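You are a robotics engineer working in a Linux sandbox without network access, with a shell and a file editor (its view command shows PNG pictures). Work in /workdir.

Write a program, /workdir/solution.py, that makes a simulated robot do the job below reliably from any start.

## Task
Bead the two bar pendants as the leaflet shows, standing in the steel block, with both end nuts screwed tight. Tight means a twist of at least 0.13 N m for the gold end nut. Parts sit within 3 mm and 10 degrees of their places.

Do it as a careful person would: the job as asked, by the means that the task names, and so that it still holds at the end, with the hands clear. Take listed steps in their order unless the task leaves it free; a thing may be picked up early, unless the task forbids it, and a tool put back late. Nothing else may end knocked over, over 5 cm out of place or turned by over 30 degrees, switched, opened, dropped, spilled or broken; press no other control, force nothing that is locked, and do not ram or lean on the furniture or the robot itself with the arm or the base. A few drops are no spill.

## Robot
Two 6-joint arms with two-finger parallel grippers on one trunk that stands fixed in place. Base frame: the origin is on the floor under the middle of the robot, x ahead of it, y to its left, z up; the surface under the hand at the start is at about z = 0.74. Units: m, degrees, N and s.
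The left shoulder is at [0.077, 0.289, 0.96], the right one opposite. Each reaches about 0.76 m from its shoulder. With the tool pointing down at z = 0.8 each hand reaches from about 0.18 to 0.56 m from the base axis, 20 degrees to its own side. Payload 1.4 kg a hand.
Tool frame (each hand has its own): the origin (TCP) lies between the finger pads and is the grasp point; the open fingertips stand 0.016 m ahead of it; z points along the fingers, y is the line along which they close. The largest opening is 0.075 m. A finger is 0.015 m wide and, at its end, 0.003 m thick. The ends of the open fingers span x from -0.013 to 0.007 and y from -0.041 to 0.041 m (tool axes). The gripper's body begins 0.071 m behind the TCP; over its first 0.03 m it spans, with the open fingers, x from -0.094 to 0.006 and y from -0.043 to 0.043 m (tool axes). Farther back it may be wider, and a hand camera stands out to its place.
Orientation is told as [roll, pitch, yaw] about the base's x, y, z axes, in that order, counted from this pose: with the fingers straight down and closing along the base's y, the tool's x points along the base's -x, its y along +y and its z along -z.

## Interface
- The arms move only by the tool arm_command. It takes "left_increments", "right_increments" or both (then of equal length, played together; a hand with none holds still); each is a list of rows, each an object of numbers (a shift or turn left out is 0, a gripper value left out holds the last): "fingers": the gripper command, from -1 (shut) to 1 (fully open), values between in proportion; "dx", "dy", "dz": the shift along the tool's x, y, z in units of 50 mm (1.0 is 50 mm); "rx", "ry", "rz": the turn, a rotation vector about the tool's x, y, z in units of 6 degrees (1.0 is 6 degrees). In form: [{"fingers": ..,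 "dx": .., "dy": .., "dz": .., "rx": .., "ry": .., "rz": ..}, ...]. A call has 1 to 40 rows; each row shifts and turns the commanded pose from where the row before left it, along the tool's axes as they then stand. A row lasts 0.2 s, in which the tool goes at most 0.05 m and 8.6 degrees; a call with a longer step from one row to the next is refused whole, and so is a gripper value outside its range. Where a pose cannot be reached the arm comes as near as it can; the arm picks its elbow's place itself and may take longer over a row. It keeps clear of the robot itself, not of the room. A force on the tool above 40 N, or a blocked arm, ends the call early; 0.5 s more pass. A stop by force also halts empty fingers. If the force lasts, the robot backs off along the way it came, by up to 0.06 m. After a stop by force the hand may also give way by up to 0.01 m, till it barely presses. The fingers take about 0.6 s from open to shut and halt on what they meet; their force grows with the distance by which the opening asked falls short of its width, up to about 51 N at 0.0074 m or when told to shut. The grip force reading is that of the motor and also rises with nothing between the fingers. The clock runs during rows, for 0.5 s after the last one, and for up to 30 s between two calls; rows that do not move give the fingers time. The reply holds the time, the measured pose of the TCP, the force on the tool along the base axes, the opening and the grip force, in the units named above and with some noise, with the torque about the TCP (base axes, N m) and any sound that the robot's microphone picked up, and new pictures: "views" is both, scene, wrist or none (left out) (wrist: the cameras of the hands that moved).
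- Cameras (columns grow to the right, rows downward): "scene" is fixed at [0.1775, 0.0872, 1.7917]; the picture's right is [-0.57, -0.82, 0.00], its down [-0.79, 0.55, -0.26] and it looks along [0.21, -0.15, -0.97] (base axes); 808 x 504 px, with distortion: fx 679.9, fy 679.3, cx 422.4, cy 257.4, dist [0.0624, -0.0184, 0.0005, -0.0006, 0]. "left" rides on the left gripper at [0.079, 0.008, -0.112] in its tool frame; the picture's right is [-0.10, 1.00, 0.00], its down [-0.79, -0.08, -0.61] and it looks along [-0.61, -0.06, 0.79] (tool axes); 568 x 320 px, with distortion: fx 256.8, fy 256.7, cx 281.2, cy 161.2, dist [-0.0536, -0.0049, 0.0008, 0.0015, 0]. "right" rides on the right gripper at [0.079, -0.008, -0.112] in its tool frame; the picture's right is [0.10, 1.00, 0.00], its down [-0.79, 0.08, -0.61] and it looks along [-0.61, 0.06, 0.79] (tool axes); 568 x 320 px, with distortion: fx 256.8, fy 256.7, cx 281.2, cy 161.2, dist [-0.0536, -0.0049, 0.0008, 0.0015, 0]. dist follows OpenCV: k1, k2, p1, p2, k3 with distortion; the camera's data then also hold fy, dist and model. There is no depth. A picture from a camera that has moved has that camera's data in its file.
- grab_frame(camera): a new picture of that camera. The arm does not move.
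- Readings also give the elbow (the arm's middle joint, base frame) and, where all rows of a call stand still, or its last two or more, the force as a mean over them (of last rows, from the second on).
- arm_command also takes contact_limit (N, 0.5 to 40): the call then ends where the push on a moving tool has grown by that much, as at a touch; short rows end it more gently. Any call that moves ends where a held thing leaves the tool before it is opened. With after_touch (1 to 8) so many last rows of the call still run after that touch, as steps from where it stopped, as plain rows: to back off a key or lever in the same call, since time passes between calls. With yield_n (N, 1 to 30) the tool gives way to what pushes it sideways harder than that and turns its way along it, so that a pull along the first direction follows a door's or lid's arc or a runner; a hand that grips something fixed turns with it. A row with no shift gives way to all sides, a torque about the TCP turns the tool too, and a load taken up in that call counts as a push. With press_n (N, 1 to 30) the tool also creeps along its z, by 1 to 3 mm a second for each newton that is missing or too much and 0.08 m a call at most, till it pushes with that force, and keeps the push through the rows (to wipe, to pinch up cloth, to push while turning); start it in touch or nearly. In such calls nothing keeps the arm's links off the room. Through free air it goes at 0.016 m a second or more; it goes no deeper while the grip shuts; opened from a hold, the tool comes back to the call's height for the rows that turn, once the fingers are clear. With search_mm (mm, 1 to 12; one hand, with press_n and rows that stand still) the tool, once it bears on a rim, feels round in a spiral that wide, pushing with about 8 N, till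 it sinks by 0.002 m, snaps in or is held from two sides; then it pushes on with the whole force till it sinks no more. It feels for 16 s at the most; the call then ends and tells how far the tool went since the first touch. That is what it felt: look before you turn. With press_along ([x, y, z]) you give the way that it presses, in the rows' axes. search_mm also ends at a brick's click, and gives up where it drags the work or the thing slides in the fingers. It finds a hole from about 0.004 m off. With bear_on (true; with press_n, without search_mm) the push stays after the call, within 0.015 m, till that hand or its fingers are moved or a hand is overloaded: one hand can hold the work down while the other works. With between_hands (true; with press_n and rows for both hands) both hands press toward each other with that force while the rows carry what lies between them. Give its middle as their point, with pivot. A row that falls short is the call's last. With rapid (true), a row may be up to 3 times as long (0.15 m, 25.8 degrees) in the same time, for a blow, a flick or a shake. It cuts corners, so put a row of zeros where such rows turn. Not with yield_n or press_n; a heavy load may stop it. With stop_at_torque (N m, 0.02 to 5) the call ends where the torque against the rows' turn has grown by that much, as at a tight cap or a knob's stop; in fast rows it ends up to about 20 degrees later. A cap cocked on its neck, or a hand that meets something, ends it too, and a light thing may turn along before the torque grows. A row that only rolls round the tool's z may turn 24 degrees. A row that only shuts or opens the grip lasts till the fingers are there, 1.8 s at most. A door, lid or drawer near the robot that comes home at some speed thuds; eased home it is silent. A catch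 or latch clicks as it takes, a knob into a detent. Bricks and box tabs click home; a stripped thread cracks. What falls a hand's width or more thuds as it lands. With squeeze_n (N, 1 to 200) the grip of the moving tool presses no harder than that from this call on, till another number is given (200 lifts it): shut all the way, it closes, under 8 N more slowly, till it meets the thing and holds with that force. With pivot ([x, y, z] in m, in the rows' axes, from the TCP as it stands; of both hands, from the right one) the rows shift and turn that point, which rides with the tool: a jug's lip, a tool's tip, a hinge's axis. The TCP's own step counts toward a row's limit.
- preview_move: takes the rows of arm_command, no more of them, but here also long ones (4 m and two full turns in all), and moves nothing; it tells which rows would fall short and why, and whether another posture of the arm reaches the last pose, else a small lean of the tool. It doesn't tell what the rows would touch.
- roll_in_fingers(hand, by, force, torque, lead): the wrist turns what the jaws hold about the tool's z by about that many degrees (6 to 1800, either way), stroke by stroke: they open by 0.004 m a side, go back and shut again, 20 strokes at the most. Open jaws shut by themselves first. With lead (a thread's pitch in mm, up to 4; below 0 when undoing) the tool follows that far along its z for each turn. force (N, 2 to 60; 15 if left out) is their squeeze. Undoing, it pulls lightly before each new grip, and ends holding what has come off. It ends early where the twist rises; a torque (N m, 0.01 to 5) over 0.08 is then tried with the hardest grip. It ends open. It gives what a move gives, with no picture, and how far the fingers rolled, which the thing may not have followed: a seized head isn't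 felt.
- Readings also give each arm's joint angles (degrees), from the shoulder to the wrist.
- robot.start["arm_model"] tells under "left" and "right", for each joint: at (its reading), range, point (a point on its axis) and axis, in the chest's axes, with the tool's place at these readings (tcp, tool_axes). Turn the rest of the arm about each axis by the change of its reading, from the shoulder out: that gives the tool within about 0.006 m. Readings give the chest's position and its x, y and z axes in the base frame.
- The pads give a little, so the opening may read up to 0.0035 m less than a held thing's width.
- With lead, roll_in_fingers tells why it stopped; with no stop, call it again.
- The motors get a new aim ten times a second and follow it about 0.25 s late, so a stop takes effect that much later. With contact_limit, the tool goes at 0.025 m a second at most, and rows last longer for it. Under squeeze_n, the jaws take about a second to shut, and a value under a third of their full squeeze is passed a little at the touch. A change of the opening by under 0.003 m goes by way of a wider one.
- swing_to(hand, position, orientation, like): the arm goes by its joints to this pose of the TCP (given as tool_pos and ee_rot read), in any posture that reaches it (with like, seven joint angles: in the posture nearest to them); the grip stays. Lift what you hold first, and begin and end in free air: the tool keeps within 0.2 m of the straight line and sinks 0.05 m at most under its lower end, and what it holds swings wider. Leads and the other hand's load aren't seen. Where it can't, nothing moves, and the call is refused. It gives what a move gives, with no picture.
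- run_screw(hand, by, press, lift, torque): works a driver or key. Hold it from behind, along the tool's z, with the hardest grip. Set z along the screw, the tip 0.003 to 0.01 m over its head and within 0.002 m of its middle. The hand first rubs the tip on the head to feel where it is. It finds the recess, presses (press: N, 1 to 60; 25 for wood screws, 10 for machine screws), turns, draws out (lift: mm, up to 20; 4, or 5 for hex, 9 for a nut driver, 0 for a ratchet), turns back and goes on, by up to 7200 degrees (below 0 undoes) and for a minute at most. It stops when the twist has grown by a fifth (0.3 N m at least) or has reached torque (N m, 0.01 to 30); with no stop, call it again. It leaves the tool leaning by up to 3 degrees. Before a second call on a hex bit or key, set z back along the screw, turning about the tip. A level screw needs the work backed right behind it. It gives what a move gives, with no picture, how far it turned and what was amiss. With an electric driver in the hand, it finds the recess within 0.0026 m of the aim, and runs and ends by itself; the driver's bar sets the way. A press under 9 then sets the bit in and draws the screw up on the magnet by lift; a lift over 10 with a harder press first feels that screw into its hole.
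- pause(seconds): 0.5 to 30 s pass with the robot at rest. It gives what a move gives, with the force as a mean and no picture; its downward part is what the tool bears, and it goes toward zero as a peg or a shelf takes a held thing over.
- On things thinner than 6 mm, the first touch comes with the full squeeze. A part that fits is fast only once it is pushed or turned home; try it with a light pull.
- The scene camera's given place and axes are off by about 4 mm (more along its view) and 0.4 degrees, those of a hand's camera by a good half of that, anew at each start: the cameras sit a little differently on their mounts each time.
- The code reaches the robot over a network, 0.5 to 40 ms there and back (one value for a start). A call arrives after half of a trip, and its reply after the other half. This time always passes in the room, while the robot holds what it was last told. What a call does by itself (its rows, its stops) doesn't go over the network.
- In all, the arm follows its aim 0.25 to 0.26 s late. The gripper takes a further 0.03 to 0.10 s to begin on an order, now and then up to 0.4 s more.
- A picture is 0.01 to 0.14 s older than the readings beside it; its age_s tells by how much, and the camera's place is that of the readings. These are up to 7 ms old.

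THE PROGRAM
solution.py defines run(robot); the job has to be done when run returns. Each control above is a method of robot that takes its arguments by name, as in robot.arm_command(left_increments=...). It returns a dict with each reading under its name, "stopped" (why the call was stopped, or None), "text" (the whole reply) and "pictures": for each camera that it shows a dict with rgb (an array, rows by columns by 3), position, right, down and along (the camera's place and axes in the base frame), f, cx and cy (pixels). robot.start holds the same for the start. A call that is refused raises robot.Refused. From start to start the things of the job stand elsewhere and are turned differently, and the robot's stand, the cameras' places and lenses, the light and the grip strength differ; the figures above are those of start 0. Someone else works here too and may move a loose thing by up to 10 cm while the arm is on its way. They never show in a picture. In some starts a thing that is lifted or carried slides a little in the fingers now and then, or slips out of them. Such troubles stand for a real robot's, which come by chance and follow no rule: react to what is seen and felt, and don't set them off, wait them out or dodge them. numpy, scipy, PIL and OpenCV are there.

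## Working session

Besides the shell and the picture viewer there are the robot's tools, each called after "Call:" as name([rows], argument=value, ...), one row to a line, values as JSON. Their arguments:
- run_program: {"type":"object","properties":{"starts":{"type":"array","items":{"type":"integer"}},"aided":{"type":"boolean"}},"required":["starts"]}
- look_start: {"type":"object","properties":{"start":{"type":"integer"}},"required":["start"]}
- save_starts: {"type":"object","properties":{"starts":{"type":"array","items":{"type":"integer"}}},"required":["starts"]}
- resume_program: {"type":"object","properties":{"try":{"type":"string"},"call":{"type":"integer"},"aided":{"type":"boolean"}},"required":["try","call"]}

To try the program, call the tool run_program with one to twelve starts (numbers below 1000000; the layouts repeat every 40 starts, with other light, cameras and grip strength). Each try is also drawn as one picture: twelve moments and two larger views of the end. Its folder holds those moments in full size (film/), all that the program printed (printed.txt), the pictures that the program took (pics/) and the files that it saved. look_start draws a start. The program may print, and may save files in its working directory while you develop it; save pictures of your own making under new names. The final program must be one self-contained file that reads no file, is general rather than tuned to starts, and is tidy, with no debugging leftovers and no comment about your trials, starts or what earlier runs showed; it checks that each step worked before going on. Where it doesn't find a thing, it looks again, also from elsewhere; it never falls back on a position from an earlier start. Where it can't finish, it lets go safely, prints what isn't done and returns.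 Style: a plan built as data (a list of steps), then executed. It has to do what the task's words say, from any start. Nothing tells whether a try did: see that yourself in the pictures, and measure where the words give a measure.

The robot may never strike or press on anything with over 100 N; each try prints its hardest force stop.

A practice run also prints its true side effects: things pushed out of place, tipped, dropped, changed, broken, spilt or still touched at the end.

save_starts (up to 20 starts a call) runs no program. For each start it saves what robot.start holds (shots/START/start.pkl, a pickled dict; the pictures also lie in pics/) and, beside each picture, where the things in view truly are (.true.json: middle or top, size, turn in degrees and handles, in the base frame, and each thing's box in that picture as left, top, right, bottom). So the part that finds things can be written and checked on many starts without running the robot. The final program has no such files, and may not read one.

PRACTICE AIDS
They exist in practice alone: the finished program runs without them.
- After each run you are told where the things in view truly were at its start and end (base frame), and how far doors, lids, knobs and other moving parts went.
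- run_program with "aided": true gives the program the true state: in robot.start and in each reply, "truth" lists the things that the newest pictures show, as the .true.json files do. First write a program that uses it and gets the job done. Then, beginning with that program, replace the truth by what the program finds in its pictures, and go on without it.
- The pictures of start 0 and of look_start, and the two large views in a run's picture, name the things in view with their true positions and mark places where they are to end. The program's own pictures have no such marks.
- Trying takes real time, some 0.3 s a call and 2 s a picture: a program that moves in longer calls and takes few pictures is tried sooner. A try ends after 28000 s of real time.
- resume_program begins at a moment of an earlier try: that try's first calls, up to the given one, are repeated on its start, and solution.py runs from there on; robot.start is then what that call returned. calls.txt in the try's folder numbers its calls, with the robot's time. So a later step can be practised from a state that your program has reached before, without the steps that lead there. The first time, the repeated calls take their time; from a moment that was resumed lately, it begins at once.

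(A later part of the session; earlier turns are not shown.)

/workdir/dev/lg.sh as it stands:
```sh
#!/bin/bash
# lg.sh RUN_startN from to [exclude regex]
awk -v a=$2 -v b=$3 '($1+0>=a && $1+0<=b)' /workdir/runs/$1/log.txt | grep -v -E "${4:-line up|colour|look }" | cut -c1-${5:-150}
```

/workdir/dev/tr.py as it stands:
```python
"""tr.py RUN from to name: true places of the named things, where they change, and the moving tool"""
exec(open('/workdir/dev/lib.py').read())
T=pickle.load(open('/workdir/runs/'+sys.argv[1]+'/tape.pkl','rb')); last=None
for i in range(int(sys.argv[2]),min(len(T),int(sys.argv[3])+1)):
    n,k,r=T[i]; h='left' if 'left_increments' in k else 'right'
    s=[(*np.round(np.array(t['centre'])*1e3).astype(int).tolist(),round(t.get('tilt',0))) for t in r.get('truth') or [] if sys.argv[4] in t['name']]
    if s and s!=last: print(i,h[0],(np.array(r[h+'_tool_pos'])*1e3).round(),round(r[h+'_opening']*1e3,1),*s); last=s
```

View /workdir/tmp/a.png

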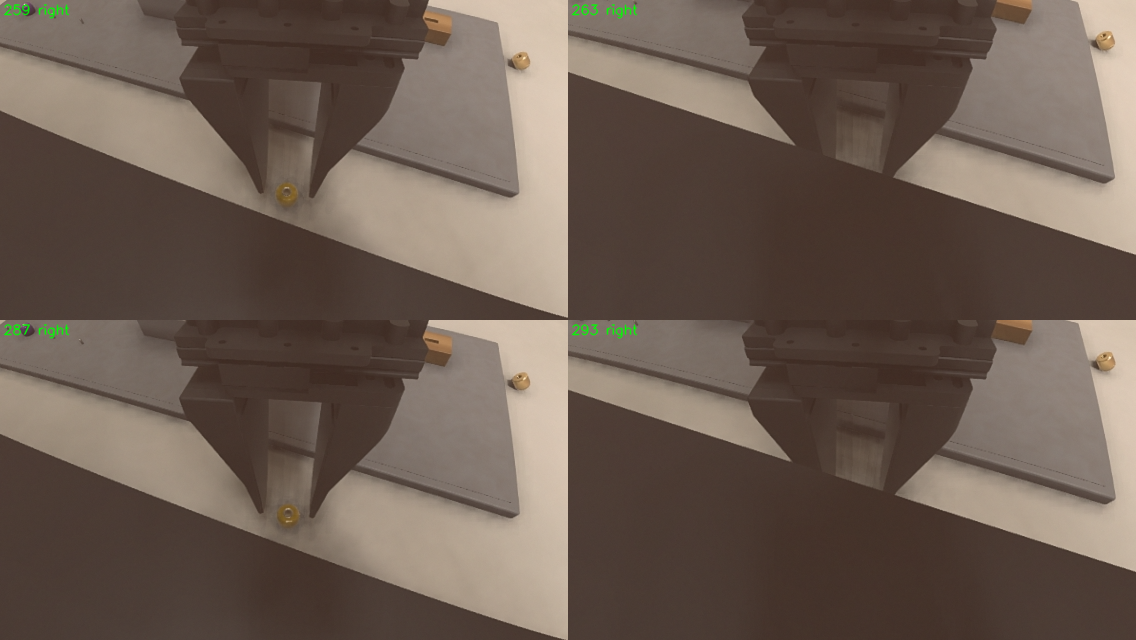

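```bash
cd /workdir; sh dev/lg.sh 035_start336 58 190 'look|line up|lower|hold|rod|over|touch|seen at|bars|survey|parts|board' 150 | head -40; echo; sh dev/lg.sh 035_start353 90 104 'look|line up' 150;  python3 dev/tr.py 035_start353 88 104 green; echo; sh dev/lg.sh 035_start337 90 320 'look|line up|lower|hold|rod|over|touch|seen at|bars|board|sighted|colour|off|shut|down|through|on bar|grip|resting' 260
```

```text
58 115     down [-0.56 -1.35 -1.78] [-0.08  0.83 -0.06  0.13  0.06  0.07]
59 119   slid [ 1.18 -0.64 -2.48]
60 121   upright [ 0.38 -0.71 -7.86]
61 122 seated [ 0.35 -0.53 -0.39]
64 126 ===== string red left 0
64 126 grip red [182.39 -55.2  746.  ] right [ -0. -15.] [ 1.78  0.   13.37] False
65 132 sighted red [-0.01 -0.64  0.  ] 0.9 [182.38 -55.84 746.  ]
65 132 colour red [ 0.35 -0.04 -0.27] 0.4
69 137 sighted red [-0.75 -3.59  0.  ] 0.06 [181.63 -59.43 746.  ]
69 137 ===== string red left 1
88 180 grip red [182.89 -55.7  746.  ] right [ -0. -15.] [ 1.78  0.   13.37] False
91 194 sighted red [-0.55 -0.5   0.  ] 0.75 [182.33 -56.21 746.  ]
91 194 colour red [ 0.36 -0.03 -0.32] 0.4
91 194 resting 2.36 1.91
95 200 sighted red [1.57 2.11 0.  ] 0.03 [183.9 -54.1 746. ]
95 200 ===== string red left 2
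114 241 grip red [182.89 -56.7  746.  ] right [ -0. -15.] [ 1.78  0.   13.37] False
117 257 sighted red [-0.47  0.42  0.  ] 0.62 [182.41 -56.29 746.  ]
117 257 colour red [ 0.33 -0.03 -0.35] 0.4
117 257 resting 2.02 1.69
121 263 sighted red [-1.48  0.09  0.  ] 0.03 [180.93 -56.19 746.  ]
121 263 ===== string red left 3
143 315 grip red [181.49 -61.8  746.  ] right [ -0. -22.] [-3.55  0.   12.02] False
144 327 sighted red [0.36 0.11 0.  ] 1.0 [181.85 -61.68 746.  ]
144 327 colour red [ 0.35 -0.03 -0.24] 0.8
148 332 sighted red [-0.63  0.34  0.  ] 0.98 [181.22 -61.34 746.  ]
148 332 off [1.   1.29 0.2 ]
149 334 shut 13.8
150 336 put down [290.18   6.94 756.04] [ 23. -22.] 0
153 342 SLID 1.4991313847083363 0.67
157 346 landed [-0.75 -2.22 -0.67] 0.41830111544155707
160 349 grip red [289.44   4.72 756.  ] right [60. 21.] [ 1.    0.   13.07] True
163 355 sighted red [-0.47 -0.37  0.  ] 1.12 [288.96   4.35 756.  ]
163 355 colour red [ 0.37 -0.05 -0.27] 0.2
167 360 sighted red [0.43 0.01 0.  ] 0.69 [289.39   4.36 756.  ]
167 360 off [ 0.21 -1.32  0.33]
168 362 shut 13.9
175 372     down [-1.57 -0.82 -5.77] [ 0.02  0.71 -0.1   0.1  -0.13  0.  ]
176 374 through [-7.31 -7.6   0.  ] 0.38 0.36
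179 378 on bar red [0.23 0.22 0.  ] 0.95

91 177     lower [8.91 7.02] [1.6  1.17]
91 177     down [2.18 1.37 1.02] [ 0.12  1.6   0.12  0.44 -0.23 -0.05]
91 177 early 2.0175008594723867
93 179 AGAIN [-4.86 -1.57 -5.48]
94 180 hold [-2.94  0.25 16.7 ] [ 0.12  0.   -0.04] 0.65
94 180 rod [0.19 0.35 0.  ] 0.6
94 180   over [-1.23 -0.06 12.25]
96 183     lower [8.28 1.33] [0.83 1.18]
97 184     lower [11.33 -1.72] [0.72 1.17]
97 184     down [-2.73 -2.06 -7.72] [-0.07  0.72 -0.11 -0.01 -0.06  0.01]
98 186 lowered [-1.37 -0.1  -2.25]
98 186 through [6.66 3.79 0.  ] 0.39 0.2
98 186 ===== string green right 1
99 187 put down [429.91 -44.59 756.01] [35. 21.] 0
100 190 hold [-3.41  0.25 16.88] [-0.47  0.    0.18] 0.6
102 193     lower [8.12 1.52] [1.3  1.37]
102 193 landed [-5.01 -2.3  -2.48] 1.0009109359017958
88 r [376. -25. 882.] 13.5 (385, -35, 863, 1)
89 r [372. -29. 864.] 13.5 (380, -38, 845, 2)
90 r [375. -28. 865.] 13.5 (382, -37, 846, 1)
91 r [376. -27. 863.] 13.5 (384, -35, 845, 1)
92 r [375. -28. 867.] 13.5 (382, -37, 848, 2)
93 r [370. -32. 876.] 13.5 (378, -40, 857, 1)
94 r [375. -31. 880.] 13.5 (382, -38, 861, 0)
95 r [377. -29. 880.] 13.5 (385, -37, 861, 1)
96 r [376. -29. 873.] 13.5 (383, -38, 854, 0)
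97 r [372. -31. 859.] 13.5 (380, -40, 841, 2)
98 r [374. -29. 834.] 13.5 (382, -38, 816, 0)
100 r [452. -17. 790.] 13.5 (459, -25, 772, 0)
101 r [451. -20. 780.] 13.5 (457, -28, 762, 0)
102 r [448. -22. 773.] 13.5 (454, -30, 756, 1)
104 r [448. -22. 774.] 24.7 (454, -30, 756, 0)

90 164     again [-2.14  0.21 -8.84] [-0.02  0.91 -0.21  0.11  0.01  0.01]
94 169 ===== string green right 0
97 174 ===== string green right 1
124 223 survey blue:0.91/4.7 blue:0.80/4.8 pink:0.78/5.0 yellow:0.77/4.9 black:0.72/4.9 green:0.70/4.8 nut:0.70/4.8 nut:0.67/4.4 purple:0.60/2.7 white:0.57/3.0 white:0.38/0.0
124 223 parts blue[ 379. -125.] blue[ 277. -128.] pink[437. 221.] yellow[579. 198.] black[275.  68.] green[627.  82.] nut[ 439. -175.] nut[ 424. -300.] purple[382. 174.] white[508. 154.]
152 270 landed [-2.95  1.25  0.01] 1.0337953061917844
182 310 ===== string white left 0
208 345 ===== string blue right 0
242 387 ===== string black left 0
260 414 ===== string yellow right 0
292 458 ===== string white left 0
292 458 ===== string white left 1
311 500 survey blue:0.88/4.9 pink:0.82/4.6 purple:0.81/4.9 nut:0.68/4.7 nut:0.66/4.5 white:0.42/2.1
311 500 parts blue[ 277. -129.] pink[437. 223.] purple[383. 175.] nut[ 439. -175.] nut[ 425. -300.] white[585. -18.]
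```

```bash
cd /workdir; wc -l src/*; cat src/60_job.py
```

```text
    17 src/00_head.py
   137 src/10_geometry.py
   180 src/20_camera.py
   200 src/30_fixtures.py
   194 src/35_parts.py
   150 src/37_survey.py
   433 src/40_arm.py
    97 src/50_space.py
   216 src/55_choices.py
   272 src/58_bench.py
   279 src/60_job.py
    45 src/90_plan.py
  2220 total
# ---------------------------------------------------------------- the skills

TAB_PUSHES = np.repeat([[2.5, 0, -0.5], [0.3, 3, -0.5], [2, 0.3, -1], [0.3, 2, -1], [0.3, 0.3, -1.5]], 3, 0)
TIP_SEARCH = np.array([[0, 0], [-0.7, 0], [1.2, 0], [-2, 0], [0, 1.2], [0, -1.2]]) / 1000
THREAD_TURNS = 6.2
WRIST_STIFFNESS = 0.15      # N m for each degree that the wrist lags
SEATED_TWIST, TIGHT_TWIST, LEAST_TWIST = 0.06, 0.2, 0.155


class Job(Bench):
    """Taking the parts and putting them together."""

    def touch_down(self, part, point):
        """Feel for the surface beside a part with the fingertips."""
        arm, level = self.arm, part.centre[2]
        depth = level - arm.lower(point, level - 0.005)
        if depth > 0.0025:
            depth = level - arm.lower(point, level - 0.011)
        log("touch", round(depth * 1e3, 1))
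        if not -0.004 < depth < 0.008:
            raise Trouble("the fingertips did not meet the surface")

    def pick(self, part, grip):
        """Bring the fingertips down on either side of a part and shut them; False if it lies otherwise."""
        arm, R, point, opening = grip
        tips = part.centre[2] - R[2] @ (point - fingertip(R))
        grounded = not part.fallen and tips < self.fixtures.ground(part.centre) + 0.001
        self.use(arm).travel(pose_for(point, part.centre + 0.025 * UP, R), opening=opening, look=True)
        if not self.as_expected(part):
            return False
        for attempt in range(4):
            arm.go(*(pose_for(point, part.centre + z * UP, R) for z in (0.016, 0.004)), step=0.004)
            arm.line_up(point, part.centre, 0.0012)
            if grounded:
                self.touch_down(part, point)
            else:
                arm.lower(point, part.centre[2])
            arm.relax(look=True)
            view = self.look()
            log("seen at", round((arm.place(fingertip(R))[2] - tips) * 1e3, 1))
            if attempt < 2 and abs(arm.place(fingertip(R))[2] - tips) > (0.003 if grounded else 0.0015):
                continue
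            if grounded:
                self.calibration.touched(arm, fingertip(R), tips)
            if not part.fallen:
                self.sight(view.at(*self.calibration.camera_pose(arm)), part, 0.005, by_colour=False)
            off = (part.centre - arm.place(point)) @ rot_z(np.radians(yaw_and_lean(R)[0]))
            log("off", off * 1e3)
            if abs(off[0]) < 0.0025 and abs(off[1]) < 0.0035:
                break
        arm.fingers(0, squeeze_n=part.kind.squeeze)
        log("shut", round(arm.opening * 1e3, 1))
        self.check_hold(part)
        p, R = arm.pose
        middle = ((part.centre - p) @ R) * [1, 0, 1]
        if grounded:
            middle += R[2] * (part.centre[2] - tips - R[2] @ (middle - fingertip(R)))
        self.hold, self.up_at_grip = hold_of(arm, part, R, middle), R[2]
        self.parts.remove(part)
        arm.travel_z = TRAVEL_Z + OFF_ROD * part.fallen
        arm.go((p + 0.004 * UP, R), (p + 0.02 * UP, R), step=0.008, look=True)
        self.measure_hold(self.look())
        return True

    def release(self):
        self.check_hold(self.hold.part)
        self.hold = None
        self.arm.relax()
        self.arm.fingers(0.025)

    def leave_on(self, name, side, above):
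        """Let go of a part that has been put on, rise to a pose, and check it."""
        self.release()
        self.arm.follow([above], step=0.013, look=True)
        self.confirm(name, side)

    def put_down(self, side):
        """Put the held part on a free place of the board."""
        arm, part, point, axis = self.hold
        placing = self.choices(side, part).put_down(self.hold)
        if placing is None:
            raise Trouble("there is no room to put a part down")
        _, place, R = placing
        log("put down", place * 1e3, np.round(yaw_and_lean(R)), round(angle_between(R @ axis, UP)))
        self.measure_hold(self.hover(lambda: pose_for(point, place + 0.012 * UP, R)))
        point = self.hold.point
        arm.go(pose_for(point, place + 0.004 * UP, R), step=0.004)
        arm.lower(point, place[2] - 0.004)
        log("landed", (arm.place(point) - place) * 1e3, angle_between(arm.pose[1] @ axis, UP))
        self.parts.append(part.moved(arm.place(point), R @ axis).settled(BOARD_Z))
        self.release()
        if part.kind is BAR:
            arm.go((arm.pose[0] + OFF_ROD * UP, R), step=0.01)
        arm.travel_z = TRAVEL_Z

    def bring(self, name, side):
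        """Get a part into a hand that can put it on; returns the tool's axes for that."""
        for _ in range(10):
            part = self.find(name)
            choices = self.choices(side, part)
            grip = choices.grip(part, self.arm)
            if grip is None:
                for arm in self.arms.values():
                    arm.trunk_margin = -0.005
                raise Trouble(f"there is no way to grip the {name} part with room to spare")
            upright = choices.over_slot(hold_of(grip.arm, part, grip.R, grip.point))
            log("grip", name, part.centre * 1e3, grip.arm.hand, np.round(yaw_and_lean(grip.R)), grip.point * 1e3, upright is not None)
            if self.pick(part, grip):
                if upright is not None:
                    return upright
                self.put_down(side)
        raise Trouble(f"the {name} part could not be brought into reach")

    def seat(self, name, side):
        """Stand a bar in a slot: a corner of its tab goes in first and slides into the slot's corner."""
        upright = self.bring(name, side)
        arm, way = self.arm, np.array([-1, SIGN[side], 0])
        for twist in np.radians([0, 4, -4, 0, 7, -7]):
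            block = self.fixtures.block.R
            R = rot_z(twist) @ upright
            tilt = block @ rot_y(way[0] * TAB_TILT) @ rot_x(-way[1] * TAB_TILT) @ block.T

            def corner():
                return (self.hold.point - (BAR.half + TAB_LENGTH) * self.hold.axis
                        + upright.T @ block @ (way * TAB_HALF))

            def entry():
                return self.fixtures.slot(side) + block @ (way * [0.0005, 0.003, 0])

            def over():
                return pose_for(corner(), entry() + 0.014 * UP, tilt @ R)

            self.measure_hold(self.hover(over))
            if upright[2] @ (self.hold.point - fingertip(upright)) < 0.0005:
                raise Trouble("the bar has slid to the fingertips")
            slot = self.fixtures.slot(side)
            self.calibration.block_touched()
            if arm.come_down(corner(), entry(), 0.003, 0.0008) < 0:
                arm.lower(corner(), BLOCK_Z - 0.003)
            nook, pushes = slot + block @ (way * [*SLOT_HALF, 0]), (TAB_PUSHES * (way + UP)) @ block.T
            arm.push_about(corner(), nook - 0.002 * UP, pushes)
            log("  slid", (arm.place(corner()) - nook) @ block * 1e3)
            arm.follow([pose_for(corner(), nook - 0.006 * UP, R)], turn=2.5, push=pushes[-1])
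            log("  upright", (arm.place(corner()) - nook) @ block * 1e3)
            point, seated = self.hold.point, slot + BAR.half * UP
            if arm.place(corner())[2] < BLOCK_Z - 0.004:
                arm.follow([pose_for(point, seated, R)], step=0.003, push=-1.5 * UP)
                log("seated", (arm.place(point) - seated) * 1e3)
                if arm.place(point)[2] < seated[2] + 0.0025:
                    break
            arm.go((flat(arm.pose[0]) + over()[0][2] * UP, arm.pose[1]), step=0.005)
        else:
            raise Trouble("the bar did not go into its slot")
        self.leave_on(name, side, pose_for(point, seated + 0.075 * UP, R))

    def put_on(self, name, side):
        """Bring a bead or a nut onto a bar's tip; returns the tip's place and the tool's axes."""
        R = self.bring(name, side)
        arm, ahead = self.arm, rot_z(np.radians(yaw_and_lean(R)[0]))

        def end():
            return self.hold.point - self.hold.part.kind.half * self.hold.axis

        def over():
            return pose_for(end(), self.fixtures.slot(side) + (BAR_HEIGHT + 0.014) * UP, R)

        enough = 0.0037 if name == "nut" else 0.0048
        for offset in TIP_SEARCH:
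            view = self.hover(over)
            self.measure_hold(view)
            tip = self.rod_tip(view, side)
            if tip is None:
                tip = self.fixtures.slot(side) + BAR_HEIGHT * UP
            log("  over", (arm.place(end()) - tip) @ ahead * 1e3)
            self.calibration.block_touched()
            depth = arm.come_down(end(), tip + ahead[:, :2] @ offset, 0.006)
            if 0.0013 < depth < enough:
                depth = tip[2] - arm.lower(end(), tip[2] - 0.0085)
                log("    again", (arm.place(end()) - tip) @ ahead * 1e3, np.degrees(arm.lag))
            if depth > enough and norm(flat(arm.place(end()) - tip)) < 0.0045:
                return tip, R
            if depth < 0.0003:
                self.met_early(min(0.001 - depth, 0.004))
            arm.go((arm.pose[0] + (depth + 0.006) * UP, arm.pose[1]), step=0.005)
        raise Trouble(f"the {name} part did not go on")

    def string(self, name, side):
        """Thread a bead onto a bar and lower it toward the one before."""
        tip, R = self.put_on(name, side)
        arm, _, point, _ = self.hold
        low = flat(tip) + max(self.height_on_bar(name, side) + 0.002, tip[2] - 0.025) * UP
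        arm.follow([pose_for(point, low, R)], step=0.005, look=True)
        log("lowered", (arm.place(point) - low) * 1e3)
        if self.beside_rod(self.look()):
            raise Trouble(f"the {name} bead went down beside the bar")
        self.leave_on(name, side, pose_for(point, tip + 0.012 * UP, R))

    def cap(self, name, side):
        """Set a nut on a bar's tip."""
        tip, R = self.put_on(name, side)
        arm, _, point, _ = self.hold
        if arm.lower(point, tip[2] - 0.003) < tip[2] - 0.0005:
            raise Trouble("the nut went down beside the bar")
        arm.follow([pose_for(point, tip + 0.003 * UP, R)], push=-UP)
        log("capped", (arm.place(point) - tip) * 1e3)
        self.leave_on(name, side, pose_for(point, tip + 0.022 * UP, R))

    def stroke_for(self, side):
        """An arm, and the poses of its widest clockwise stroke about a nut."""
        nut = self.fixtures.slot(side) + (BAR_HEIGHT + 0.001) * UP
        arms = sorted(self.arms.values(), key=lambda arm: arm is not self.arm)
        for span, lean, arm in product(range(90, 10, -10), (15, 21, 27), arms):
            turns = [attitude(arm.bearing(nut) + turn, lean) for turn in np.linspace(span, -span, span // 4 + 2)]
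            poses = [pose_for(pad_point(R, 0.0065, 0), nut, R) for R in turns]
            if all(arm.reaches(pose) and self.calibration.joints_for(arm.hand, pose)[2] > arm.STRETCHED
                   for pose in poses):
                return arm, poses
        raise Trouble("no arm can turn the nut")

    def twist(self, poses, **options):
        """Turn the held nut through poses; tells the wrist's torque at the end."""
        self.check_hold(Part("nut", poses[0][0]))
        self.arm.follow(poses, **options)
        log("   turned", np.degrees(self.arm.lag), self.arm.reply[self.arm.hand + "_moment"][2], round(self.arm.opening * 1e3, 1))
        return -np.degrees(self.arm.lag[5]) * WRIST_STIFFNESS

    def pull_tight(self, poses, friction):
        """From a stroke's end, turn on in short steps with a hard grip; tells whether the nut is tight."""
        arm, first, at = self.arm, max(0, len(poses) // 2 - 4), len(poses) - 1
        best = 0
        for squeeze in (44, 50, 200):
            arm.go(*poses[first:at][::-1], turn=8.4)
            arm.fingers(0, squeeze_n=squeeze)
            log("squeeze", squeeze, arm.reply[arm.hand + "_grip_force"], round(friction, 3))
            for at in range(first + 1, min(first + 9, len(poses))):
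                best = max(best, self.twist(poses[at:at + 1], turn=4.2) - friction)
                if best > TIGHT_TWIST:
                    break
            arm.relax()
            arm.fingers(0.024)
            if not SEATED_TWIST < best < TIGHT_TWIST:
                break
        log("pulled", round(best, 3))
        if best < LEAST_TWIST:
            arm.go(*poses[at:], turn=8.4)
        return best > LEAST_TWIST

    def tighten(self, name, side):
        """Screw a nut down, stroke by stroke, and pull it tight."""
        arm, poses = self.stroke_for(side)
        self.use(arm).travel((poses[0][0] + 0.025 * UP, poses[0][1]), opening=0.025, look=True)
        self.look()
        arm.go(poses[0], step=0.006)
        torques, span = [], np.degrees(norm(rot_vector(poses[1][1] @ poses[0][1].T))) * (len(poses) - 1)
        for turns in np.arange(span, 360 * (THREAD_TURNS + 3), span) / 360:
            starting = turns < 1.1
            arm.fingers(0, squeeze_n=10 if starting else 26)
            torques.append(self.twist(poses[1:], turn=8.4, push=-1.0 * starting * UP))
            arm.fingers(0.024)
            friction = np.median([0.07, 0.07] + torques[:-1][:10])
            seated = turns > THREAD_TURNS or (not starting and torques[-1] > friction + SEATED_TWIST)
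            if seated and self.pull_tight(poses, friction):
                arm.go((arm.pose[0] + 0.03 * UP, arm.pose[1]), step=0.01, look=True)
                self.look()
                return
            arm.go(*poses[-2::-1], turn=8.4)
        raise Trouble("the nut did not get tight")

    def free_hand(self):
        """Open the working hand and lift it clear, after putting down what it holds."""
        arm = self.arm
        if arm is None:
            return
        arm.relax()
        if self.hold and self.holds(self.hold.part):
            self.put_down(arm.hand)
        self.hold = None
        arm.fingers(max(arm.opening, 0.025))
        arm.go(*arm.way_up(arm.pose))
```

```bash
cd /workdir; cat src/55_choices.py src/90_plan.py src/50_space.py
```

```text
# ---------------------------------------------------------------- choosing grips and places

Grip = namedtuple("Grip", "arm R point opening")
Hold = namedtuple("Hold", "arm part point axis")
LEANS = (-28, -22, -15, -7, 0, 6, 12, 17, 21, 25, 28, 33, 38, 42, 45)
STRINGING_LEANS, BAR_LEANS = (11, 29), (-60, 72)
TAB_TILT = np.radians(10)
TURNING_SPOT = np.array([0.42, 0.25, BOARD_Z])
ROD_GRIPS = (0.04, 0.03, 0.022)
OFF_ROD = 0.04
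PAD_SHIFTS = {0: 0, 0.0025: 0.8, -0.0025: 0.8, -0.004: 5}


def upright_lean(axis):
    """The lean of the tool at which an axis in the tool frame points up."""
    return float(np.degrees(np.arctan2(-axis[0], -axis[2])))


def hold_of(arm, part, R, point):
    """How a part sits in a hand that takes it with these axes, once the pads have squared it."""
    axis = part.axis @ R
    axis = unit(axis * ([0, 1, 0] if abs(axis[1]) > 0.7 else [1, 0, 1]))
    if part.kind is BEAD and not -80 < upright_lean(axis) < 100:
        axis = -axis
    return Hold(arm, part.turned(-yaw_and_lean(R)[0]), point, axis)


def ready(hold):
    """Whether the held part stands upright at a lean that suits putting it on."""
    return abs(hold.axis[1]) < 0.3 and STRINGING_LEANS[0] < upright_lean(hold.axis) < STRINGING_LEANS[1]


def landings(hold):
    """(cost, lean, whether the part then stands) for putting the held part down at each lean."""
    upright, leans = upright_lean(hold.axis), np.array(LEANS)
    if hold.part.kind is BAR:
        stood, laid = (20, upright, True), (30, upright - 90 * np.sign(upright), False)
        return [stood] * (BAR_LEANS[0] < upright < BAR_LEANS[1]) + [laid] * hold.part.fallen
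    tilts = abs((upright - leans + 180) % 360 - 180) if abs(hold.axis[1]) < 0.7 else 90 + 0 * leans
    costs = np.where(tilts < 27, 5 + tilts / 10, 19 + abs(tilts - 90) / 8 + 20 * (abs(tilts - 90) > 20))
    return list(zip(costs + abs(leans - 12) / 60, LEANS, tilts < 27))


def landing_lift(hold, lean):
    """How far the held part hangs below the fingertips at a lean."""
    R = attitude(0, lean)
    return max(hold.part.moved(hold.point, R @ hold.axis).depth - R[2] @ (hold.point - fingertip(R)), 0)


def spot_pose(arm, spot, turn, lean, lift):
    """The pose with the fingertips a lift above a spot, turned so far from the arm's bearing."""
    R = attitude(arm.bearing(spot) + turn, lean)
    return pose_for(pad_point(R, 0.0065, 0), spot + (0.0065 + lift) * UP, R)


class Choices:
    """Ways to take a part toward one of the two slots, with the room as it is now."""

    def __init__(self, arms, fixtures, others, strung, side):
        self.arms, self.fixtures, self.side = arms, fixtures, side
        loose = [ball for part in others for ball in part.balls()]
        bars = {s: [np.r_[fixtures.slot(s) + h * UP, 0.009] for h in np.arange(0, 0.071, 0.01)]
                for s in HANDS if strung[s]}
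        self.space = Space(fixtures, loose + sum(bars.values(), []))
        bars.pop(side, None)
        self.slot_space = Space(fixtures, loose + sum(bars.values(), []))
        self.spots = self.free_spots()
        self.handy_spots = np.array([bool(side) and self.handy(spot) for spot in self.spots])
        self.known = {}

    def over_slot(self, hold):
        """The tool's axes for putting a part on as it is held, or None."""
        arm, lean, slot = hold.arm, upright_lean(hold.axis), self.fixtures.slot(self.side)
        if not ready(hold):
            return None
        if hold.part.kind is BAR:
            heights = (0.005, BAR_HEIGHT + 0.012)
            yaws = [np.degrees(self.fixtures.block.place[2]) - hold.part.turn + half for half in (0, 180)]
        else:
            heights = (0.036, BAR_HEIGHT + 0.022)
            yaws = [arm.bearing(slot) + turn for turn in (0, 15, -15, 30, -30, 45, -45)]
        for R in (attitude(yaw, lean) for yaw in yaws):
            low, high = (pose_for(hold.point, slot + h * UP, R) for h in heights)
            if arm.reaches(high) and self.slot_space.risk(arm, low, 0.013, 0.024, BLOCK_Z) < 2:
                return R
        return None

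    def free_spots(self):
        """Places on the board with nothing near them."""
        fixtures = self.fixtures
        grid = product(np.linspace(-0.084, 0.084, 7), np.linspace(-0.28, 0.28, 21), [BOARD_Z])
        spots = fixtures.board.point(np.array(list(grid)))
        balls = self.space.balls
        gap = (norm(flat(spots[:, None] - balls[:, :3])) - 2.5 * balls[:, 3]).min(1)
        return spots[(gap > 0.022) & (fixtures.block.outside(spots) > 0.03)
                     & (fixtures.stand.outside(spots) > 0.03)]

    def handy(self, spot):
        """Whether an arm could take an upright part straight from a spot to the slot."""
        ends = (spot + 0.01 * UP, self.fixtures.slot(self.side) + 0.09 * UP)
        return any(all(arm.reaches((p, attitude(arm.bearing(p), 22)), 7) for p in ends) for arm in self.arms.values())

    def spot_risk(self, arm, spot, turn, lean, lift=0):
        """The risk of bringing the fingers down over a free spot; over a bar they must also rise straight."""
        key = (arm.hand, *spot, turn, round(lean), lift)
            p, R = spot_pose(arm, spot, turn, lean, lift)
            room = lift < 0.008 or arm.reaches((p + OFF_ROD * UP, R))
            self.known[key] = self.space.risk(arm, (p, R), 0.013, 0.03, BOARD_Z) if room else np.inf

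    def has_room(self, part):
        """Whether a part would lie on the board, clear of everything else."""
        places, balls, fixtures = np.array(part.balls())[:, :3], self.space.balls, self.fixtures
        gaps = [norm(places[:, None] - balls[:, :3]) - balls[:, 3], -fixtures.board.outside(part.centre),
                fixtures.stand.outside(places), fixtures.block.outside(places)]
        return min(gap.min() for gap in gaps) > 0.016

    def turnable(self, spot, axis):
        """Whether an arm could grip a part that lies about at a spot so as to stand it upright."""
        along = np.degrees(np.arctan2(axis[1], axis[0]))
        for arm, (yaw, lean) in product(self.arms.values(), ((along + 180, LEANS[-1]), (along, LEANS[0]))):
            turn = 15 * round(((yaw - arm.bearing(spot) + 180) % 360 - 180) / 15)
            if abs(turn) < 95 and all(self.spot_risk(arm, spot + [shift, 0, 0], turn + off, lean) < 2
                                      for shift, off in product((-0.012, 0.012), (-15, 15))):
                return True
        return False

    def put_down(self, hold):
        """(cost, place of the part's middle, the tool's axes) for putting a held part on the board.

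        It is stood upright where the wrist allows, else laid where the next grip can do that.
        """
        arm = hold.arm
        away = {True: 5 * norm(self.spots - self.fixtures.slot(self.side)) + 3 * ~self.handy_spots,
                False: 5 * norm(self.spots - TURNING_SPOT * [1, np.sign(BASE[arm.hand][1]), 1])}
        options = []
        for cost, lean, stands in landings(hold):
            lift = landing_lift(hold, lean) // 0.004 * 0.004
            options += [(cost + far + abs(turn) / 60, (cost + far, stands, (spot, turn, lean, lift)))
                        for far, spot in zip(away[stands], self.spots) for turn in range(-90, 91, 30)]

        def extra_cost(option):
            _, stands, way = option
            cost = self.spot_risk(arm, *way)
            if cost == np.inf or stands:
                return cost
            p, R = spot_pose(arm, *way)
            if not self.has_room(hold.part.moved(p + R @ hold.point, R @ hold.axis)):
                return np.inf
            return cost + 4 * (not self.turnable(way[0], R @ hold.axis))

        choice = cheapest(options, extra_cost)
        if choice is None:
            return None
        cost, _, (spot, turn, lean, _) = choice
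        p, R = spot_pose(arm, spot, turn, lean, landing_lift(hold, lean))
        return cost + extra_cost(choice), p + R @ hold.point, R

    def onward_cost(self, hold):
        """The cost of what must follow a grip."""
        bar = hold.part.kind is BAR
        key = (hold.arm.hand, round(upright_lean(hold.axis)), abs(hold.axis[1]) > 0.7,
               hold.point @ hold.axis // 0.004 if hold.part.fallen else bar and round(hold.part.turn))
            upright = self.over_slot(hold)
            if upright is not None:
                tilted = pose_for(hold.point, self.fixtures.slot(self.side), rot_y(-TAB_TILT) @ upright)
                self.known[key] = 3 * bar * max(0, 1 - hold.arm.trunk_gap(tilted) / 0.025)
            else:
                placing = self.put_down(hold)
                self.known[key] = placing[0] if placing else np.inf

    def grip_yaws(self, arm, part):
        """The yaws at which an arm's fingers close squarely on a part."""
        if part.tilt > 15:
            step = 90 if abs(part.tilt - 90) < 15 and not part.fallen else 180
            yaws = np.degrees(np.arctan2(part.axis[1], part.axis[0])) + np.arange(0, 360, step)
        else:
            yaws = (part.turn if part.kind is BAR else np.degrees(self.fixtures.board.place[2])) + np.arange(0, 360, 15)
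        turns = (yaws - arm.bearing(part.centre) + 180) % 360 - 180
        return [(yaw, turn) for yaw, turn in zip(yaws, turns) if abs(turn) < 115]

    def grip(self, part, last_arm):
        """The best way to grip a part, or None."""
        options = []
        for arm, along in product(self.arms.values(), ROD_GRIPS if part.fallen else (0,)):
            place = part.centre + along * part.axis
            floor = max(float(self.fixtures.ground(place)), (part.kind is BAR) * (place[2] - 0.005))
            height = max(place[2] - floor, 0.0055)
            beside = part.centre - flat(place) - (floor + height) * UP
            for (yaw, turn), lean in product(self.grip_yaws(arm, part), LEANS):
                R = attitude(yaw, lean)
                hold = hold_of(arm, part, R, None)
                at_least = 0 if ready(hold) else min(landings(hold))[0]
                for shift, opening in product(PAD_SHIFTS, (0.027, 0.022)):
                    cost = (abs(lean - 20) / 12 + abs(turn) / 60 + PAD_SHIFTS[shift]
                            + (opening < 0.025) + 0.3 * (arm is not last_arm))
                    opening += 0.003 * (abs(hold.axis[1]) > 0.7) - 0.008 * part.fallen
                    grip = Grip(arm, R, pad_point(R, height, shift) + beside @ R, opening)
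                    options.append((cost + at_least, (grip, hold, floor, at_least)))

        def extra_cost(option):
            (arm, R, point, opening), hold, floor, at_least = option
            pose = pose_for(point, part.centre, R)
            cost = self.space.risk(arm, pose, part.width, opening, floor)
            if cost == np.inf:
                return cost
            tips = pose[0] + (fingertip(R) + np.outer([-0.5, 0.5], [0, opening, 0])) @ R.T
            if floor == BOARD_Z:
                cost += np.clip(1 + self.fixtures.board.outside(tips).min() / 0.004, 0, 2) * 4
            return cost + self.onward_cost(hold._replace(point=point)) - at_least

        choice = cheapest(options, extra_cost)
        return choice and choice[0]
# ---------------------------------------------------------------- the plan

PLAN = [
    (Job.seat, "bar", "left"), (Job.seat, "bar", "right"),
    (Job.string, "red", "left"), (Job.string, "green", "right"),
    (Job.string, "white", "left"), (Job.string, "blue", "right"),
    (Job.string, "black", "left"), (Job.string, "yellow", "right"),
    (Job.string, "white", "left"), (Job.string, "blue", "right"),
    (Job.cap, "nut", "left"), (Job.tighten, "nut", "left"),
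    (Job.cap, "nut", "right"), (Job.tighten, "nut", "right"),
]
ATTEMPTS = 6


def carry_out(job, skill, name, side):
    """Do one step; after trouble, look at the table again and try anew. Tells whether it is done."""
    for arm in job.arms.values():
        arm.trunk_margin = 0.0
    for attempt in range(ATTEMPTS):
        log("=====", skill.__name__, name, side, attempt)
        try:
            if attempt:
                job.free_hand()
            if job.lost or attempt == ATTEMPTS // 2:
                job.get_bearings()
            elif attempt:
                job.survey()
            skill(job, name, side)
            return True
        except Exception as trouble:
            if not isinstance(trouble, Trouble): log("EXCEPTION", _tb.format_exc())  # dev
            print(f"{skill.__name__} {name} ({side}): {trouble}")
    return False


def run(robot):
    job = Job(robot)
    left_to_do = list(dropwhile(lambda step: carry_out(job, *step), PLAN))
    for ending in (job.free_hand, job.free_hand, job.park):
        with suppress(Exception):
            ending()
    for skill, name, side in left_to_do:
        print(f"Not done: {skill.__name__} {name} ({side})")
    if not left_to_do:
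        print("Both pendants are beaded and their nuts are tight.")
# ---------------------------------------------------------------- room for the hand

PAD_EDGE, FINGER_TIP = 0.0067, 0.0175
BRUSH = 0.002
WRIST_RADIUS = 0.042
WALL_Y = 0.64
BODY_BOXES = np.array([[[-0.094, -0.045, -0.11], [0.007, 0.045, -0.066]],
                       [[0.0, -0.021, -0.133], [0.099, 0.021, -0.103]]])


def finger_section(z):
    """The far edge and the thickness of a finger at places along it."""
    along, far, thick = np.array(FINGER_SECTIONS[::-1]).T / 1000
    return np.interp(z, along, far), np.interp(z, along, thick)


def fingertip(R):
    """The lowest point of the fingertips' ends, midway between them, in the tool frame."""
    return np.array([0.0062 if R[2, 0] < 0 else -0.006, 0, FINGER_TIP])


def pad_point(R, height, shift):
    """The point of the pads that is at a height above the fingertips, a shift ahead of the middle."""
    up, corner = R[2], fingertip(R)
    x = -0.0028 * up[0] - shift
    return np.array([x, 0, corner[2] + (height - up[0] * (x - corner[0])) / up[2]])


class Space:
    """What stands in a hand's way: the fixtures, balls for small things, and the things around."""

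    def __init__(self, fixtures, balls):
        self.fixtures = fixtures
        self.balls = np.vstack([np.c_[fixtures.board.point(PINS), np.full(len(PINS), 0.0025)], *balls])

    def clearance(self, pose, narrow, wide, floor):
        """The least gap to the hand while it opens from narrow to wide; its tips may be on the floor."""
        p, R = pose
        centres, radii = (self.balls[:, :3] - p) @ R, self.balls[:, 3]
        x, y, z = centres.T
        far, thick = finger_section(z)
        gaps = [box_distance(np.c_[np.maximum(x - PAD_EDGE, 0.76 * (far - x)),
                                   np.maximum(narrow / 2 - abs(y), abs(y) - wide / 2 - thick),
                                   np.maximum(z - FINGER_TIP, -0.085 - z)]) - radii]
        gaps += [box_distance(np.maximum(low - centres, centres - high)) - radii - 0.003
                 for low, high in BODY_BOXES]
        fingers, body = self.hand_points(pose, narrow, wide)
        gaps.append(body[:, 2] - self.fixtures.ground(body) - 0.004)
        for box in (self.fixtures.board, self.fixtures.stand, self.fixtures.block):
            if box.top > floor + 0.002:
                gaps += [box.distance(fingers), box.distance(body) - 0.004]
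        return np.hstack(gaps).min()

    @staticmethod
    def hand_points(pose, narrow, wide):
        """Points on the fingers' edges, and on the corners of the gripper's body and the camera."""
        z = np.r_[np.arange(16, -31, -3), -40, -50, -65, -80] / 1000
        far, thick = finger_section(z)
        fingers = np.vstack([np.c_[PAD_EDGE + t * (far - PAD_EDGE), side * y, z] for side in (-1, 1)
                             for t in (0, 0.5, 1) for y in (narrow / 2 + 0 * z, wide / 2 + thick)])
        body = [corner for box in BODY_BOXES for corner in product(*box.T)]
        body += [(-0.09, side * (wide / 2 + 0.024), -0.055) for side in (-1, 1)]
        return pose[0] + fingers @ pose[1].T, pose[0] + np.array(body) @ pose[1].T

    def overhang(self, pose, wide, wrist):
        """How far hand and wrist stand out toward the leaflet, the things beside the board or a wall."""
        x, y, z = self.fixtures.board.local(np.vstack([*self.hand_points(pose, 0, wide), wrist])).T
        at = self.fixtures.board.local(pose[0])
        ahead = (x - 0.5 * (z - TABLE_Z)).max() - max(0.15, at[0] + 0.016)
        aside = (abs(y) * (z < TABLE_Z + 0.07)).max() - max(0.42, abs(at[1]) + 0.03)
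        return max(ahead, aside, 3 * (abs(y).max() + WRIST_RADIUS - WALL_Y), 0)

    def risk(self, arm, pose, narrow, wide, floor):
        """A cost for coming down to a pose: none with room to spare, infinite if it can't be done."""
        if not (arm.reaches(pose) and arm.reaches((pose[0] + 0.012 * UP, pose[1])) and arm.blindness(pose) < 1):
            return np.inf
        wrist = arm.wrist_bulk(pose)
        gap = (norm(self.balls[:, :3] - wrist[:, None]) - self.balls[:, 3]).min() - WRIST_RADIUS
        gap = min(gap, self.clearance(pose, narrow, wide, floor))
        if gap > -BRUSH:
            gap = min(gap, *(self.clearance(step, wide, wide, floor) for step in arm.way_up(pose)[1:]))
        if gap <= -BRUSH:
            return np.inf
        return (8 * max(0, 1 - gap / 0.005) ** 2 + 10 * (gap < 0) + 2 * max(0, 1 - arm.trunk_gap(pose) / 0.02)
                + self.overhang(pose, wide, wrist) / 0.01 + 30 * arm.stretch(pose) ** 3 + 60 * arm.blindness(pose))


def cheapest(options, extra_cost):
    """Of (cost, option) pairs, the option that costs least once its extra cost is added; or None."""
    best, choice = np.inf, None
    for cost, option in sorted(options, key=lambda pair: pair[0]):
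        if cost >= best:
            break
        cost += extra_cost(option)
        if cost < best:
            best, choice = cost, option
    return choice
```

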